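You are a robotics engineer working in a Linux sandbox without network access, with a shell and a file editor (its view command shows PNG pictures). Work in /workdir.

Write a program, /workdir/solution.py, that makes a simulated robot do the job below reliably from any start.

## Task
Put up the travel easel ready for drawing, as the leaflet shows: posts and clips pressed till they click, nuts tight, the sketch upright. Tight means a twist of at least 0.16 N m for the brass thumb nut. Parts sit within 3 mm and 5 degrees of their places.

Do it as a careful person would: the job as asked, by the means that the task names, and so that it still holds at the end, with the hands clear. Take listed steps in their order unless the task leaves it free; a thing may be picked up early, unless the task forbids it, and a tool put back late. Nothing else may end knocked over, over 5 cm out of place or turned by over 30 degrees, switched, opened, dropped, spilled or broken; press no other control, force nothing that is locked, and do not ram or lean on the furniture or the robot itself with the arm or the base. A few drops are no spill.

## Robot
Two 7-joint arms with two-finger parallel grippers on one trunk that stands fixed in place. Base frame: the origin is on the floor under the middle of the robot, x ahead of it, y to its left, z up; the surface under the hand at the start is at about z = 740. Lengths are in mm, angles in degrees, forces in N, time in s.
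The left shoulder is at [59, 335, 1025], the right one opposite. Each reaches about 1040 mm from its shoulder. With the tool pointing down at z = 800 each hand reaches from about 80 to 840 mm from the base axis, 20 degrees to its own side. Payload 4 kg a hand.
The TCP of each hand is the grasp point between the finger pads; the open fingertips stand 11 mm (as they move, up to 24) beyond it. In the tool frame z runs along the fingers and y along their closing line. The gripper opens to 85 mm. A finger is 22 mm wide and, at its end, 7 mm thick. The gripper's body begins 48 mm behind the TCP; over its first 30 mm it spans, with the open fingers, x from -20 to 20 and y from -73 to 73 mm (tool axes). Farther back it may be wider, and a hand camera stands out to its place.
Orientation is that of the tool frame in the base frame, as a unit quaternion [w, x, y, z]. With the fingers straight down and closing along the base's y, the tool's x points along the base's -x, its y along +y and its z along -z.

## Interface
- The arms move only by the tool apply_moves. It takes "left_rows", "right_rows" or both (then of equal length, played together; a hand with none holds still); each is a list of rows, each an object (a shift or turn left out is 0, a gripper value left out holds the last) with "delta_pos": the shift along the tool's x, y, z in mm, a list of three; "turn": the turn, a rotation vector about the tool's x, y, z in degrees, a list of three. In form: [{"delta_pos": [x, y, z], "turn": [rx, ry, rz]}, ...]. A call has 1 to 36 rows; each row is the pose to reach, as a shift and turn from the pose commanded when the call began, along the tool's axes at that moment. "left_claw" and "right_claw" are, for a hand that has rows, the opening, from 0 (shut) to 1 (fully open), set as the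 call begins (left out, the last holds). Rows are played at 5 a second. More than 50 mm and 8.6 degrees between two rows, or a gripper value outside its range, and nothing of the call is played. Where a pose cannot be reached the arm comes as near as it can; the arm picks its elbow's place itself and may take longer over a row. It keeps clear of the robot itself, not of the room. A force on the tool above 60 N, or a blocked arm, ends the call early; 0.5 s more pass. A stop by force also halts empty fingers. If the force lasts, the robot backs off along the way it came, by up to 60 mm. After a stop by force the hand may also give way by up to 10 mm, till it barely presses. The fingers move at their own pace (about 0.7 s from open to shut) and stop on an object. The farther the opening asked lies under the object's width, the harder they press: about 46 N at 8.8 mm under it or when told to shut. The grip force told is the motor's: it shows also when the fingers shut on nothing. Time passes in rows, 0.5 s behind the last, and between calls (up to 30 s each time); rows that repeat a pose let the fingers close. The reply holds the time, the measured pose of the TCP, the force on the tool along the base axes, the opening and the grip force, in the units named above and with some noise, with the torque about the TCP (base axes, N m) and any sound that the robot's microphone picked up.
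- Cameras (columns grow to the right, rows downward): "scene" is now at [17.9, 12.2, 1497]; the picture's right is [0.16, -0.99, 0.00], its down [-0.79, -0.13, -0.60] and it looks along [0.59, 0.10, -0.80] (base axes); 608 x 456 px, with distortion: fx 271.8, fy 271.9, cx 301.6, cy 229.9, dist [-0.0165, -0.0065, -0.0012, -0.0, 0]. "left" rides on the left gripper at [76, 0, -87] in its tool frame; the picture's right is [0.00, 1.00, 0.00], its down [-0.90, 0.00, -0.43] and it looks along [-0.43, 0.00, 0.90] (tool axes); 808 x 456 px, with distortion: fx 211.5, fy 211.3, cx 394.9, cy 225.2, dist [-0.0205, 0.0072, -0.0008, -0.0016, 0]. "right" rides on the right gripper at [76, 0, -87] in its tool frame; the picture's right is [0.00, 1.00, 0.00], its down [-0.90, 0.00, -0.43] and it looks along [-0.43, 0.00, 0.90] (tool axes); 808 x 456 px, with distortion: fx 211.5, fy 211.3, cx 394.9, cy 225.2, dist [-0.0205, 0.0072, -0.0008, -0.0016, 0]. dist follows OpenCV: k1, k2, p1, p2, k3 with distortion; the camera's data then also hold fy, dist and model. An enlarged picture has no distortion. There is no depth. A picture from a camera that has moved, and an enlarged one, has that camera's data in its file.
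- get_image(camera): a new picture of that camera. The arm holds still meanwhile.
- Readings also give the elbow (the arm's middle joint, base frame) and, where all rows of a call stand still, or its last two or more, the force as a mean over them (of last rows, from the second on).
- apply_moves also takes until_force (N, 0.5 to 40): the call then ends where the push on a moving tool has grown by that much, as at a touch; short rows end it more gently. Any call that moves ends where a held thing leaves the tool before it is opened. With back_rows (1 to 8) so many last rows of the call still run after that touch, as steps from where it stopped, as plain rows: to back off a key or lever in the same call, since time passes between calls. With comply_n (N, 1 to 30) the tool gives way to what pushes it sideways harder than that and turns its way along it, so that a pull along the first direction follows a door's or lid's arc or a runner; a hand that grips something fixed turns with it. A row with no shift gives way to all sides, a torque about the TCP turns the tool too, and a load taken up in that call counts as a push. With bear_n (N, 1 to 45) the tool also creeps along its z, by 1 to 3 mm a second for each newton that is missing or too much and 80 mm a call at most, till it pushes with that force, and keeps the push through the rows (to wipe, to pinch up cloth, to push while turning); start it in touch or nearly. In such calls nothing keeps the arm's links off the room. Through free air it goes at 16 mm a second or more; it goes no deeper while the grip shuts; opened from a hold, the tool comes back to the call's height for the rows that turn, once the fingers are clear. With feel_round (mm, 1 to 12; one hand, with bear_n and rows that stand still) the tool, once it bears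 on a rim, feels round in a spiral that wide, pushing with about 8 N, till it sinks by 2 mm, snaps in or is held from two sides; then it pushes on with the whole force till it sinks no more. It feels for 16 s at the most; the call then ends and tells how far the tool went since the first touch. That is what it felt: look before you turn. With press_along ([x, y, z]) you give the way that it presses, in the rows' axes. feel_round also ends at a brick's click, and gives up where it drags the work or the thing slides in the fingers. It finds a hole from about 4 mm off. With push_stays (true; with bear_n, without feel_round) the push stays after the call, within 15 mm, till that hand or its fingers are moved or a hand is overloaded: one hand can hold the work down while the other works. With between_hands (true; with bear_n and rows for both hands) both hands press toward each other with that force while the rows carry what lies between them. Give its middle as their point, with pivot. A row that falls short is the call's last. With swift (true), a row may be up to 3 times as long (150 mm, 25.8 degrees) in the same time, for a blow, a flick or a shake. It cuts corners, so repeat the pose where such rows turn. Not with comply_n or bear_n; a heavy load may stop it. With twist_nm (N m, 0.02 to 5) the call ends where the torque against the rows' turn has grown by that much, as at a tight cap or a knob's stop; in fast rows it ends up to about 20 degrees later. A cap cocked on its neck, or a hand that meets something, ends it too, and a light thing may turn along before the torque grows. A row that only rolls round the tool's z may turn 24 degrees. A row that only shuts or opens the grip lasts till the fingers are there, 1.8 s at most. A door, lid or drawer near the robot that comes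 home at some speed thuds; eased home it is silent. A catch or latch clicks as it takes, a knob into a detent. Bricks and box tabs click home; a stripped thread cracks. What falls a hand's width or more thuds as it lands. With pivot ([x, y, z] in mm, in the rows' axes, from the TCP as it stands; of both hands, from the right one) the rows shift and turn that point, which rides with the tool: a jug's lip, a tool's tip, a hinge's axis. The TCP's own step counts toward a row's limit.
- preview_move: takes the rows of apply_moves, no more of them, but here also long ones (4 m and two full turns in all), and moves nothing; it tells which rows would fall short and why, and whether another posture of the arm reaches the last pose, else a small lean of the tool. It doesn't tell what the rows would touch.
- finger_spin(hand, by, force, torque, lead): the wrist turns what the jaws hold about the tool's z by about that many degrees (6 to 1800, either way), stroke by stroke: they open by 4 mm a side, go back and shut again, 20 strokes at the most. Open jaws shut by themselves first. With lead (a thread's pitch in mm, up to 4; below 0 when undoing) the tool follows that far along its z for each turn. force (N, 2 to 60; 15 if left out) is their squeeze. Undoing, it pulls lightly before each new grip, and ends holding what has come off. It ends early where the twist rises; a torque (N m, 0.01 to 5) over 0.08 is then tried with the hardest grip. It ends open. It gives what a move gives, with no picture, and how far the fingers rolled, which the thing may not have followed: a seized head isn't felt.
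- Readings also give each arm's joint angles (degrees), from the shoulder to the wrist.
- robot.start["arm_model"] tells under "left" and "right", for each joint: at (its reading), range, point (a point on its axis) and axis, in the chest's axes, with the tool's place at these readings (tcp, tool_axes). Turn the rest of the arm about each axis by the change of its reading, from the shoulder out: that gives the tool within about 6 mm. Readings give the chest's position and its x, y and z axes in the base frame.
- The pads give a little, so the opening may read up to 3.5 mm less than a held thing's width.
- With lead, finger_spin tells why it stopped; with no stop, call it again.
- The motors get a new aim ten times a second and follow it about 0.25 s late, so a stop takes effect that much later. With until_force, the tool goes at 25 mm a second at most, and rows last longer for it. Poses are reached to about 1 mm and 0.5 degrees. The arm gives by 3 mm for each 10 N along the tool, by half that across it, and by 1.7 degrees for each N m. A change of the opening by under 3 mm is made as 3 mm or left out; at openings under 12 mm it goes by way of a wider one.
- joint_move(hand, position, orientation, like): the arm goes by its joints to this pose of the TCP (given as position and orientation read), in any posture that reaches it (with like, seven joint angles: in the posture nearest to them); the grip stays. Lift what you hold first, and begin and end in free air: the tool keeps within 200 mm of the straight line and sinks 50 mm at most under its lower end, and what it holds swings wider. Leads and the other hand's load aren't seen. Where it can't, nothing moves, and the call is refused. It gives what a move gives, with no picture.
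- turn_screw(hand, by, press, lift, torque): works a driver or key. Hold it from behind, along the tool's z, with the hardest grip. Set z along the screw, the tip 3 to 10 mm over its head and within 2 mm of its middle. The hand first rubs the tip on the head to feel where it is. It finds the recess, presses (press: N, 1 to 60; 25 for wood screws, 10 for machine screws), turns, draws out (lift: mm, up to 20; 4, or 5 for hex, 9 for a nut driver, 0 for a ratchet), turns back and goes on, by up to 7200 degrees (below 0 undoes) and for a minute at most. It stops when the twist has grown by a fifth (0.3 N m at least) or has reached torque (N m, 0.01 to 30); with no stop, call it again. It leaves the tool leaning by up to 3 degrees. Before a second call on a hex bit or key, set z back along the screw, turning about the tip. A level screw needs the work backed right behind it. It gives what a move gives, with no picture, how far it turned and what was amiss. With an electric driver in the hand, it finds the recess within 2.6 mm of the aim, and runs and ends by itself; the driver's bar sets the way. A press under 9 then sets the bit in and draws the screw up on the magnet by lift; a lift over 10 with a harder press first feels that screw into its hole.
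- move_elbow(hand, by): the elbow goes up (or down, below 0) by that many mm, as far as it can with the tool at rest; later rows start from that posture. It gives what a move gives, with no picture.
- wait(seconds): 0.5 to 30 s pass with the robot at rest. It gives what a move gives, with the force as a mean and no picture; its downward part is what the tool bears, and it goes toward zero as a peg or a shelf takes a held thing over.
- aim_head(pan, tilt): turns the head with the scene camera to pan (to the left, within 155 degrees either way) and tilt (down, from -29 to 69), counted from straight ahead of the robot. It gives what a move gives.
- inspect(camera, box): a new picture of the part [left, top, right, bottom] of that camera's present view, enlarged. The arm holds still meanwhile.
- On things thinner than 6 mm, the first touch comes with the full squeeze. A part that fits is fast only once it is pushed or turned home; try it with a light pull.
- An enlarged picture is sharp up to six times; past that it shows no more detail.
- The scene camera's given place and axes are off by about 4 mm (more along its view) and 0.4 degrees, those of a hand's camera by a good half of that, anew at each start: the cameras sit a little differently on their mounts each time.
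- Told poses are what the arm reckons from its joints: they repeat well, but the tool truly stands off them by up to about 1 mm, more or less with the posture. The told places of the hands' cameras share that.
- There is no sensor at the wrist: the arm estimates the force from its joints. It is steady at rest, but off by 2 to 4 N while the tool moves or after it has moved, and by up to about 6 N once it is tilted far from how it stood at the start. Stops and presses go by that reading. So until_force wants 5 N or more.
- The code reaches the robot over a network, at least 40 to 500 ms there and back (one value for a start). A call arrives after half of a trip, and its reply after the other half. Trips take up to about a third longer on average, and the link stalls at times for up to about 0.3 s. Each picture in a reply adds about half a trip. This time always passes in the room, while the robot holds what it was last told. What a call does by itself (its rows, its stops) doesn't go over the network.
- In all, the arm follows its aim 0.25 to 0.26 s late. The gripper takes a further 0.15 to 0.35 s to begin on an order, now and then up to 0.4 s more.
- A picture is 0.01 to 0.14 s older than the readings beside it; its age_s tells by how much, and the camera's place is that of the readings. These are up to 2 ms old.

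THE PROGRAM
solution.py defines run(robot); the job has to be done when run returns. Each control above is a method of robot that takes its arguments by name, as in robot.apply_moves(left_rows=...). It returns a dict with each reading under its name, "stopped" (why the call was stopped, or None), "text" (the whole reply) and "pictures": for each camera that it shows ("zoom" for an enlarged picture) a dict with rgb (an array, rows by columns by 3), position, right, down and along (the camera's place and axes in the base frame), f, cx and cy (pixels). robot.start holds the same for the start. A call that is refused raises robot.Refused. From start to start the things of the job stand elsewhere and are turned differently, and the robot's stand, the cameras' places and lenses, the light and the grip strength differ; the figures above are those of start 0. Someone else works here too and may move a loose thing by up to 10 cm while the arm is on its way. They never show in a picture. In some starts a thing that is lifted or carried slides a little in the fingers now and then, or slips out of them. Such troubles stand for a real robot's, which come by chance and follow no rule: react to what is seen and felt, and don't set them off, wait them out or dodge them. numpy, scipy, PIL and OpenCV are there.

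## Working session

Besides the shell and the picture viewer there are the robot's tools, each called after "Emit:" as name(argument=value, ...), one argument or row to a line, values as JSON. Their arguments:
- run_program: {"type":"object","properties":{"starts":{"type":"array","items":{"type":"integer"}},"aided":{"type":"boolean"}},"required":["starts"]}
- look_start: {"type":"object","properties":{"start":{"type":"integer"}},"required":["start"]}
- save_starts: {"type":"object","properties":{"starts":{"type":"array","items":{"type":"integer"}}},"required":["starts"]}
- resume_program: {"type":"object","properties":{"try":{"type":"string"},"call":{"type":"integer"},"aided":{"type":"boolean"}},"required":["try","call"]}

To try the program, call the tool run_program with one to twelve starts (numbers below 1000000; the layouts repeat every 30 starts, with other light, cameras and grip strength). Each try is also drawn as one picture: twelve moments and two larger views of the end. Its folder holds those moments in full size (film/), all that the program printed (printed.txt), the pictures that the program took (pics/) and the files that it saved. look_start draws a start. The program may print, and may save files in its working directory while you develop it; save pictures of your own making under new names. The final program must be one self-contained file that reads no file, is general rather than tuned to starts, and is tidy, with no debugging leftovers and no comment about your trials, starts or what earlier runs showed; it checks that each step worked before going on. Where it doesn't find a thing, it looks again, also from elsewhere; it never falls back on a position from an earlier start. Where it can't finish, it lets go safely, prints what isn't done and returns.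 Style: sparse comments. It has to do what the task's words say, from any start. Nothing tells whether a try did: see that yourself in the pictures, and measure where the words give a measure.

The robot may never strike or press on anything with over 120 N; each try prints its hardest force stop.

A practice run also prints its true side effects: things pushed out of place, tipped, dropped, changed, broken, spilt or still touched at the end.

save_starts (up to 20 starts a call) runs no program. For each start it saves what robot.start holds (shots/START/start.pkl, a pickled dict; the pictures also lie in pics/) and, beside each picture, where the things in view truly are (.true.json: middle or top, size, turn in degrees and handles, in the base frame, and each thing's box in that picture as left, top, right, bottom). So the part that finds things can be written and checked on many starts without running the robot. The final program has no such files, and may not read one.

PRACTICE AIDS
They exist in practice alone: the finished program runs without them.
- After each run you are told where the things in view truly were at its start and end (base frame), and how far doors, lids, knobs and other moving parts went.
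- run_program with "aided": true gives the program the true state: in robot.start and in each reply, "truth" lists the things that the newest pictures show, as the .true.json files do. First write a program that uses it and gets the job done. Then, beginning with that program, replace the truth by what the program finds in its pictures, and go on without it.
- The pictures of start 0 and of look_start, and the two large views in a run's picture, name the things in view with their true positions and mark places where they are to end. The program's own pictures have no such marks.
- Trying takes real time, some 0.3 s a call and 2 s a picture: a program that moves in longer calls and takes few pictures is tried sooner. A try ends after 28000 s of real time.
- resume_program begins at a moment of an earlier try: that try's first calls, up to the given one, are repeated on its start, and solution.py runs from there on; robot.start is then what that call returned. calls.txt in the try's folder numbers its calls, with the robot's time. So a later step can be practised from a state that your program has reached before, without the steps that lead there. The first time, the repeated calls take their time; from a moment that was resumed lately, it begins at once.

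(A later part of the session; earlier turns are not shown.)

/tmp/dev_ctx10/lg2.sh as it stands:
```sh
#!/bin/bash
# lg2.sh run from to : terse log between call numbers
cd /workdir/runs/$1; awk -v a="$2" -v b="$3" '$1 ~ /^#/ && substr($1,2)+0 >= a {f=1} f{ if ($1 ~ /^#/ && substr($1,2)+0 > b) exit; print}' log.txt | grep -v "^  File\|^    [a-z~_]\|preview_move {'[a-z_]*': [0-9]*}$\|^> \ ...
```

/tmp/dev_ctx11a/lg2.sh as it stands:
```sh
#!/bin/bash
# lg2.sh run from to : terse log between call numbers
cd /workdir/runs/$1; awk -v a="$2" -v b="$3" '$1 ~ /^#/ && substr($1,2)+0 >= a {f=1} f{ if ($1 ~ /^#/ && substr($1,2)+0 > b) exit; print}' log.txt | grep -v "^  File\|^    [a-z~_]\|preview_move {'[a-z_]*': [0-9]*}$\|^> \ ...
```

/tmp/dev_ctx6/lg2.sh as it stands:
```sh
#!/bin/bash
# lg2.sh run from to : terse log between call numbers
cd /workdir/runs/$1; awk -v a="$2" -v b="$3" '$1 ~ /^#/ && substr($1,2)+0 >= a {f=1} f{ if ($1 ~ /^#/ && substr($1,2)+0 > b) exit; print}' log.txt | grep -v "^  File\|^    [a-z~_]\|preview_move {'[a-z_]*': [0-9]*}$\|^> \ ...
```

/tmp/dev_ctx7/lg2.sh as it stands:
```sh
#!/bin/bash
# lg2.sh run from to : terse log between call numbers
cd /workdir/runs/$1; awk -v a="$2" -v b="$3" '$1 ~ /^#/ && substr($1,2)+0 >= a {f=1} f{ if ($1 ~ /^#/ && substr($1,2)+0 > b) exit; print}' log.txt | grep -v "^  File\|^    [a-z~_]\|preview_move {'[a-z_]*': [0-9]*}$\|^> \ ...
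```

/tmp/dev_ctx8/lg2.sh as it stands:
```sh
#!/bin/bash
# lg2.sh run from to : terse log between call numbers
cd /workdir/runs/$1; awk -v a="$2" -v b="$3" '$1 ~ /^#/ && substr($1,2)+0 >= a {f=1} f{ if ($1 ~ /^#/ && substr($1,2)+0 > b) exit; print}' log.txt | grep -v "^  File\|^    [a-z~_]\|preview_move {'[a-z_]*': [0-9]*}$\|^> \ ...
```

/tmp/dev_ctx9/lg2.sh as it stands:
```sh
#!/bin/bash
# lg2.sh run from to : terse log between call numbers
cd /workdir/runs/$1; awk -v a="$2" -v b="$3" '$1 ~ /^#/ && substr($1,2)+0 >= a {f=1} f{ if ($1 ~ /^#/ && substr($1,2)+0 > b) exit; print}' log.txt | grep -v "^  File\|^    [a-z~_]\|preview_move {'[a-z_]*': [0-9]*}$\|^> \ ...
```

View /workdir/runs/029_start156/film.png

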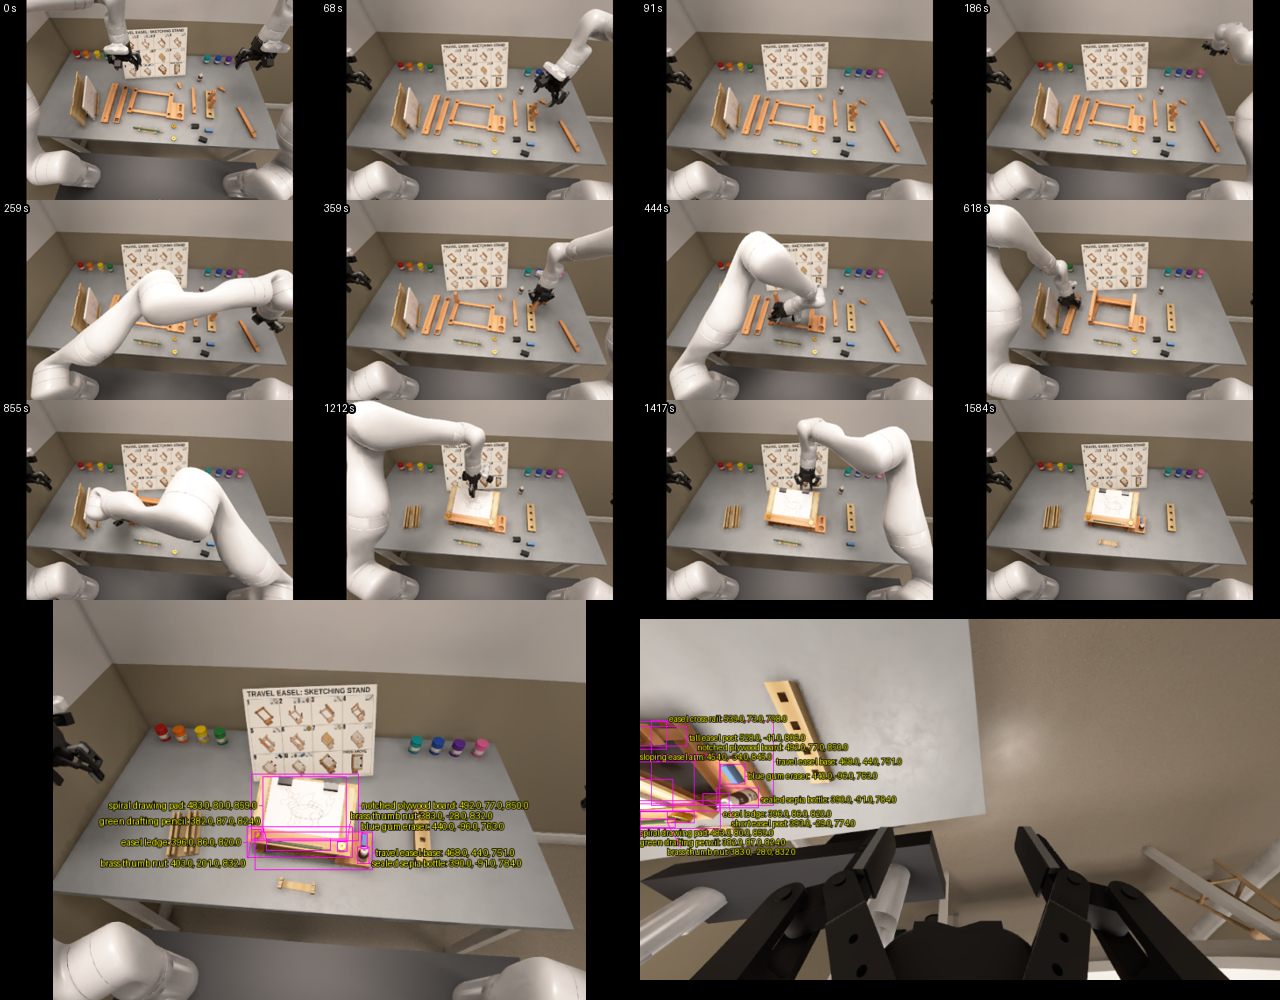

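```bash
mkdir -p /workdir/dev && cd /workdir/dev && cat > ver.py <<'E'
"""ver.py: lines 'name  4 posts(x y)  ledge board pad pencil (x y)' -> offsets in the easel's frame"""
import sys, numpy as np
for l in sys.stdin:
    n,*v=l.split(); P=np.array(v,float).reshape(-1,2); posts=P[:4]; c=posts.mean(0)
    s=posts[:2].mean(0); t=posts[2:].mean(0); a=posts[0]-posts[1]; b=posts[2]-posts[3]; a*=-np.sign(a[1]); b*=-np.sign(b[1])
    X=(a+b)/np.linalg.norm(a+b); Y=np.array([-X[1],X[0]])
    print(n,' '.join(f"{k} {(p-c)@X:+.1f},{(p-c)@Y:.1f}" for k,p in zip(('ledge','board','pad','pencil'),P[4:])))
E
python ver.py <<'E'
145 343 20 335 250 471 255 479 25 332 135 428 138 419 138 318 133
150 543 278 521 49 678 265 657 36 525 164 621 155 612 157 511 164
151 560 253 588 25 695 270 723 41 567 138 663 149 654 149 552 137
152 487 -130 488 100 624 100 623 -130 481 -14 577 -14 568 -14 466 -15
153 489 -13 486 217 622 219 625 -11 481 102 577 104 568 105 466 102
154 357 127 344 -103 480 -111 493 119 344 12 439 6 430 8 329 11
155 388 271 396 41 524 275 531 45 385 156 481 158 472 160 371 153
156 393 -29 413 200 549 188 528 -41 396 86 492 77 483 80 382 87
E
for r in 145 150 152 154 155; do echo == $r; grep -n -B3 "^! take" ../runs/029_start$r/log.txt | cut -c1-220; done
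```

```text
145 ledge -0.1,-75.0 board +0.2,21.0 pad -0.1,12.0 pencil +1.4,-89.1
150 ledge +0.0,-75.1 board +0.0,21.3 pad -1.1,12.2 pencil +1.3,-89.0
151 ledge +0.1,-75.1 board +0.9,21.6 pad -0.2,12.6 pencil -0.7,-90.1
152 ledge -0.7,-74.5 board -1.1,21.5 pad -1.1,12.5 pencil +0.4,-89.5
153 ledge +0.0,-74.5 board -0.7,21.5 pad -1.8,12.5 pencil -0.2,-89.5
154 ledge +0.2,-74.6 board +0.8,20.6 pad -0.6,11.5 pencil +2.1,-89.5
155 ledge -0.4,-74.8 board +0.7,21.2 pad -1.6,12.3 pencil +2.1,-88.9
156 ledge +0.2,-75.0 board +0.6,21.4 pad -1.6,12.2 pencil +0.4,-89.1
== 145
251-   #166 apply_moves {'right_rows': 1, 'right_claw': 0.0} t397 p[580.9,-189.4,768.7] F[0.3,0.9,-0.1] w0.0 g27.2 j[0,53,-27,85,28,49,5]
252-   #167 apply_moves {'right_rows': 1, 'right_claw': 0.35} t399 p[580.9,-189.5,768.7] F[0.3,0.9,-0.2] w30.1 g0.0 j[0,53,-27,85,28,49,5]
253-   #168 apply_moves {'right_rows': 6} t401 p[580.9,-188.9,838.7] F[-1.2,-0.5,-2.3] w30.1 g0.1 j[-1,47,-29,83,25,57,8]
254:! take: the short post did not come between the fingers
--
502-     feel left 0.8
503-   #313 apply_moves {'right_rows': 1, 'right_claw': 0.0} t741 p[402.1,-145.7,767.4] F[-0.5,-0.5,-0.2] w20.1 g38.7 j[22,38,-8,117,11,26,-40]
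504-   #314 apply_moves {'right_rows': 5} t743 p[401.6,-145.4,802.0] F[1.0,0.2,-2.4] w0.0 g28.5 j[21,33,-10,116,10,32,-38] STOP stopped in row 5 (right hand): the held thing left the tool; the commanded pose is now the m
505:! take: the arm slipped out
== 150
570-   #273 apply_moves {'left_rows': 1, 'left_claw': 0.0} t920 p[707.7,-113.2,778.8] F[-0.8,1.9,0.1] w0.0 g34.5 j[35,63,-16,74,92,32,75]
571-   #274 apply_moves {'left_rows': 1, 'left_claw': 0.59} t922 p[707.6,-113.2,778.8] F[-0.8,1.9,0.2] w50.3 g0.0 j[35,63,-16,74,92,32,75]
572-   #275 apply_moves {'left_rows': 6} t924 p[658.2,-103.6,828.4] F[0.8,3.3,-2.4] w50.3 g0.0 j[36,54,-16,84,92,34,71]
573:! take: the clip did not come between the fingers
== 152
193-   #106 apply_moves {'left_rows': 1, 'left_claw': 0.0} t260 p[413.8,-385.4,766.8] F[-1.1,1.3,1.4] w0.0 g31.2 j[66,75,-24,38,55,59,105]
194-   #107 apply_moves {'left_rows': 1, 'left_claw': 0.35} t262 p[413.8,-385.4,766.8] F[-1.0,1.5,1.6] w30.0 g0.0 j[66,75,-24,38,55,59,105]
195-   #108 apply_moves {'left_rows': 6} t264 p[381.4,-373.7,827.2] F[0.5,0.4,-0.6] w30.0 g0.0 j[67,67,-24,45,54,61,103]
196:! take: the short post did not come between the fingers
--
367-     feel left 0.3
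368-   #204 apply_moves {'right_rows': 1, 'right_claw': 0.0} t489 p[793.6,-369.0,767.4] F[0.7,-0.8,1.4] w19.9 g38.8 j[5,77,13,24,2,78,-81]
369-   #205 apply_moves {'right_rows': 5} t491 p[793.8,-369.0,802.7] F[-0.2,0.8,1.8] w0.0 g28.9 j[5,75,13,21,2,82,-80] STOP stopped in row 5 (right hand): the held thing left the tool; the commanded pose is now the measu
370:! take: the arm slipped out
== 154
373-> take left ledge   
374-   #185 preview_move {'left_rows': 14}
375-   #186 apply_moves {'left_rows': 15, 'left_claw': 1.0} t415 p[470.5,242.4,833.2] F[1.6,-1.0,1.0] w84.8 g0.0 j[14,40,6,93,-6,62,-2]
376:! take: the ledge is not where it was
--
873-   #439 apply_moves {'right_rows': 1, 'right_claw': 0.2} t1260 p[268.8,54.2,782.8] F[-0.3,0.3,0.2] w16.8 g0.1 j[47,41,-21,107,23,36,-2]
874-   #440 apply_moves {'right_rows': 6} t1262 p[269.1,51.9,848.3] F[-1.6,0.7,-0.7] w16.8 g0.0 j[45,34,-24,104,19,46,1]
875-   #441 apply_moves {'right_rows': 2} t1263 p[268.8,53.9,852.6] F[-2.3,-0.2,-1.5] w16.8 g0.2 j[44,34,-25,104,19,46,2]
876:! take: the pencil did not come between the fingers
== 155
616-   #309 apply_moves {'left_rows': 1, 'left_claw': 0.0} t1032 p[314.0,-248.7,778.8] F[-0.7,0.1,-0.4] w0.0 g36.9 j[27,61,-41,104,7,-7,48]
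617-   #310 apply_moves {'left_rows': 1, 'left_claw': 0.59} t1034 p[314.0,-248.7,778.8] F[-0.8,0.1,-0.4] w50.0 g0.1 j[27,61,-41,104,7,-7,48]
618-   #311 apply_moves {'left_rows': 6} t1036 p[318.6,-199.5,828.3] F[-0.3,-0.2,-0.3] w50.0 g0.1 j[18,54,-46,111,8,-4,47]
619:! take: the clip did not come between the fingers
```

```bash
cd /workdir/dev; for r in 145 150 152 154 155; do echo == $r; grep -E "^   plan|^! take|^=== step|^! (attempt|insert|lay)" ../runs/029_start$r/log.txt | grep -B3 -A4 "^! take" | cut -c1-150; done
```

```text
== 145
! attempt: the short post slipped out
   plan short post at [ 580. -191.  750.] up [100   0   0] cost 7.6 1.0s [(0, 43, 'R', 90, 0.2, 0.2), (43, 1, 'L', 45, 1.2, 2.4)]
   plan short post at [636. 135. 750.] up [-100    0    0] cost inf 1.5s []
! take: the short post did not come between the fingers
! attempt: the short post did not come between the fingers
   plan short post at [ 569. -285.  750.] up [100   0   0] cost 7.7 1.3s [(0, 191, 'R', 75, 0.3, 0.3), (191, 1, 'L', 45, 1.1, 2.4)]
   plan short post at [636. 135. 750.] up [-100    0    0] cost inf 1.0s []
   plan short post at [ 575. -200.  750.] up [100   0   0] cost 3.6 0.8s [(0, 1, 'L', 45, 1.1, 2.4)]
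--
=== step 5 the left arm call 304 real 826
   plan arm at [ 399. -147.  762.] up [  0   0 100] cost 0.7 0.3s [(0, 1, 'R', 0, 0.0, 0.7)]
   plan arm at [ 241. -170.  762.] up [  0   0 100] cost 1.1 0.3s [(0, 1, 'L', 30, 0.8, 0.3)]
! take: the arm slipped out
! attempt: the arm slipped out
   plan arm at [ 397. -150.  762.] up [  0   0 100] cost 0.3 0.3s [(0, 1, 'R', 15, 0.2, 0.1)]
   plan arm at [ 241. -170.  762.] up [  0   0 100] cost 1.1 0.3s [(0, 1, 'L', 30, 0.8, 0.3)]
=== step 6 the right arm call 346 real 898
== 150
=== step 12 the left clip call 267 real 1260
   plan clip at [ 726. -115.  753.] up [  0 100   0] cost 6.6 0.9s [(0, 214, 'L', 45, 2.0, 0.9), (214, 2, 'L', 75, 0.1, 0.0)]
   plan clip at [ 794. -203.  753.] up [  0 100   0] cost 7.8 0.9s [(0, 26, 'R', 45, 0.8, 3.0), (26, 1, 'L', 75, 0.3, 0.2)]
! take: the clip did not come between the fingers
! attempt: the clip did not come between the fingers
   plan clip at [767. -56. 753.] up [  0 100   0] cost 11.2 2.2s [(0, 181, 'R', 15, 1.5, 0.1), (181, 38, 'L', 60, 1.5, 0.9), (38, 3, 'L', 75, 0.1, 0.0
   plan clip at [ 794. -203.  753.] up [  0 100   0] cost 6.6 0.6s [(0, 23, 'R', 60, 1.4, 1.1), (23, 1, 'L', 75, 0.3, 0.2)]
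   plan clip at [425.  11. 751.] up [  0 -10 100] cost 0.5 0.6s [(0, 1, 'L', 75, 0.3, 0.2)]
== 152
   plan short post at [ 698. -166.  750.] up [100   0   0] cost 3.9 1.3s [(0, 1, 'R', 60, 0.9, 2.9)]
=== step 3 the right short post call 97 real 365
   plan short post at [ 426. -390.  750.] up [100   0   0] cost 7.0 1.9s [(0, 4, 'L', 60, 1.7, 2.7), (4, 1, 'R', 0, 0.0, 0.0)]
! take: the short post did not come between the fingers
! attempt: the short post did not come between the fingers
   plan short post at [ 421. -336.  750.] up [100   0   0] cost 7.6 0.9s [(0, 211, 'R', 90, 0.3, 0.2), (211, 1, 'R', 45, 1.1, 2.4)]
   plan short post at [ 711. -170.  750.] up [100   0   0] cost 3.6 0.8s [(0, 1, 'R', 45, 1.1, 2.4)]
=== step 4 the rail call 159 real 496
--
   plan arm at [ 507. -272.  762.] up [  0   0 100] cost 0.3 0.3s [(0, 1, 'R', 0, 0.0, 0.3)]
=== step 6 the right arm call 197 real 563
   plan arm at [ 801. -402.  762.] up [  0   0 100] cost 5.0 0.3s [(0, 1, 'R', 15, 2.4, 2.6)]
! take: the arm slipped out
! attempt: the arm slipped out
   plan arm at [ 800. -400.  762.] up [  0   0 100] cost 4.9 0.3s [(0, 1, 'R', 15, 2.2, 2.7)]
=== step 7 the ledge call 233 real 623
   plan ledge at [583. 240. 753.] up [  0   0 100] cost 6.6 0.3s [(0, 1, 'R', 30, 4.7, 1.9)]
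== 154
   plan arm at [ 403. -245.  762.] up [  0   0 100] cost 0.2 0.3s [(0, 1, 'L', 0, 0.0, 0.2)]
=== step 7 the ledge call 184 real 512
   plan ledge at [412. 246. 753.] up [  0   0 100] cost 2.0 0.4s [(0, 1, 'L', 15, 0.6, 1.4)]
! take: the ledge is not where it was
! attempt: the ledge is not where it was
   plan ledge at [388. 192. 753.] up [  0   0 100] cost 1.9 0.3s [(0, 1, 'R', 15, 0.6, 1.2)]
=== step 8 the left nut call 219 real 571
   plan nut at [ 341. -489.  747.] up [  0   0 100] cost 1.8 0.5s [(0, 1, 'R', 0, 0.9, 0.9)]
--
   plan bottle at [ 267. -309.  776.] up [  0   0 100] cost 0.1 0.3s [(0, 2, 'L', 15, 0.1, 0.1)]
=== step 16 the pencil call 428 real 1613
   plan pencil at [269.  52. 756.] up [  0   0 100] cost 0.3 1.6s [(0, 1, 'R', 0, 0.2, 0.2)]
! take: the pencil did not come between the fingers
! attempt: the pencil did not come between the fingers
   plan pencil at [271.  53. 756.] up [  0   0 100] cost 0.4 1.7s [(0, 1, 'L', 0, 0.2, 0.2)]
== 155
=== step 12 the left clip call 303 real 1314
   plan clip at [452. -86. 753.] up [  0 100   0] cost 5.1 1.4s [(0, 15, 'L', 0, 0.0, 0.0), (15, 2, 'L', 60, 1.6, 0.0)]
   plan clip at [ 309. -269.  753.] up [  0 100   0] cost 2.5 0.6s [(0, 2, 'L', 45, 1.5, 1.0)]
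! take: the clip did not come between the fingers
! attempt: the clip did not come between the fingers
   plan clip at [452. -86. 753.] up [  0 100   0] cost 5.1 1.6s [(0, 15, 'L', 0, 0.0, 0.0), (15, 2, 'L', 60, 1.6, 0.0)]
   plan clip at [ 330. -364.  753.] up [  0 100   0] cost 2.0 0.5s [(1, 2, 'L', 45, 0.8, 1.2)]
=== step 13 the right clip call 368 real 1470
```

```bash
cd /workdir/dev; ./lg2.sh 029_start154 428 445 220; echo; grep -n "could not be gripped" -B12 -A8 ../runs/029_start145/log.txt | cut -c1-200 | head -70
```

```text
#430 {L21, claw: 1.0} p[439.7,372.8,993.4] F[0.2,-0.5,-0.2] w85.2 g0.0
#431 {L8, claw: 1.0} p[399.7,569.7,1030.1] F[1.5,-0.4,0.0] w85.2 g0.0
#433 {R21, claw: 1.0} p[299.2,-94.4,907.3] F[0.1,0.5,0.4] w85.2 g0.1
#434 {R7, claw: 1.0} p[270.0,53.4,849.0] F[-0.8,0.7,0.3] w85.2 g0.0
#436 {R5, claw: 0.2} p[269.2,50.7,810.4] F[-1.1,0.2,0.8] w17.7 g0.0
#437 {R13, until_force: 9} p[268.7,52.0,778.8] F[-0.5,1.5,1.3] w17.7 g0.1
feel left 0.6
#438 {R1, claw: 0.0} p[268.8,54.4,782.7] F[-2.8,0.1,9.2] w0.0 g26.8
#439 {R1, claw: 0.2} p[268.8,54.2,782.8] F[-0.3,0.3,0.2] w16.8 g0.1
#440 {R6} p[269.1,51.9,848.3] F[-1.6,0.7,-0.7] w16.8 g0.0
#441 {R2} p[268.8,53.9,852.6] F[-2.3,-0.2,-1.5] w16.8 g0.2
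! take: the pencil did not come between the fingers
fits 0.85/0.73 0.85/0.73 0.64/0.73 0.65/0.73 0.85/0.73 0.64/0.73 0.61/0.62 0.67/0.60 0.54/0.63 0.58/0.66 0.65/0.60 0.58/0.67
! attempt: the pencil did not come between the fingers
> attempt the pencil 
> find_lost 
> survey 
> send_home right
#443 {R21, claw: 1.0} p[433.9,-420.8,988.2] F[-2.0,2.9,-0.5] w84.8 g0.1
#444 {R7, claw: 1.0} p[400.1,-570.1,1030.4] F[-0.7,1.4,-0.6] w84.8 g0.1
#445 aim_head {pan: 4, tilt: 53}

323-> check the left short post left
324-> measure_easel  
325-     fits 0.99/0.98
326-     easel [414.  136.3 739.9] r[ -0.   -0.1 -87.8]
327-     fits 0.99/0.98 0.98/0.99
328-     check the left short post off 0.3 [-0.3 -0.   0.2 -0.  -0.2 -0.3] 0.98 0.99
329-=== step 3 the right short post call 215 real 621
330-> put the right short post
331-> attempt the right short post 
332-   plan short post at [636. 135. 750.] up [-100    0    0] cost inf 0.8s []
333-   plan short post at [636. 135. 750.] up [-100    0    0] cost inf 2.8s []
334-> drag short post
335:! attempt: the short post could not be gripped where it lay
336-> attempt the right short post 
337-> find_lost 
338-> survey 
339-> send_home left
340-   #216 preview_move {'left_rows': 15}
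341-   #217 apply_moves {'left_rows': 16, 'left_claw': 1.0} t507 p[400.0,570.3,1031.0] F[0.2,0.0,-0.3] w85.2 g0.1 j[-15,16,27,92,-8,74,34]
342-   #218 joint_move {'hand': 'left', 'position': [400.0, 570.0, 1030.0], 'orientation': [0.0, 1.0, 0.08, -0.0], 'like': [-35, 20, 0, 88, 0, 72, 26]} t509 p[399.8,570.1,1030.0] F[0.4,-0.3,0.4] w85.2
343-   #219 aim_head {'pan': 4, 'tilt': 53}
```

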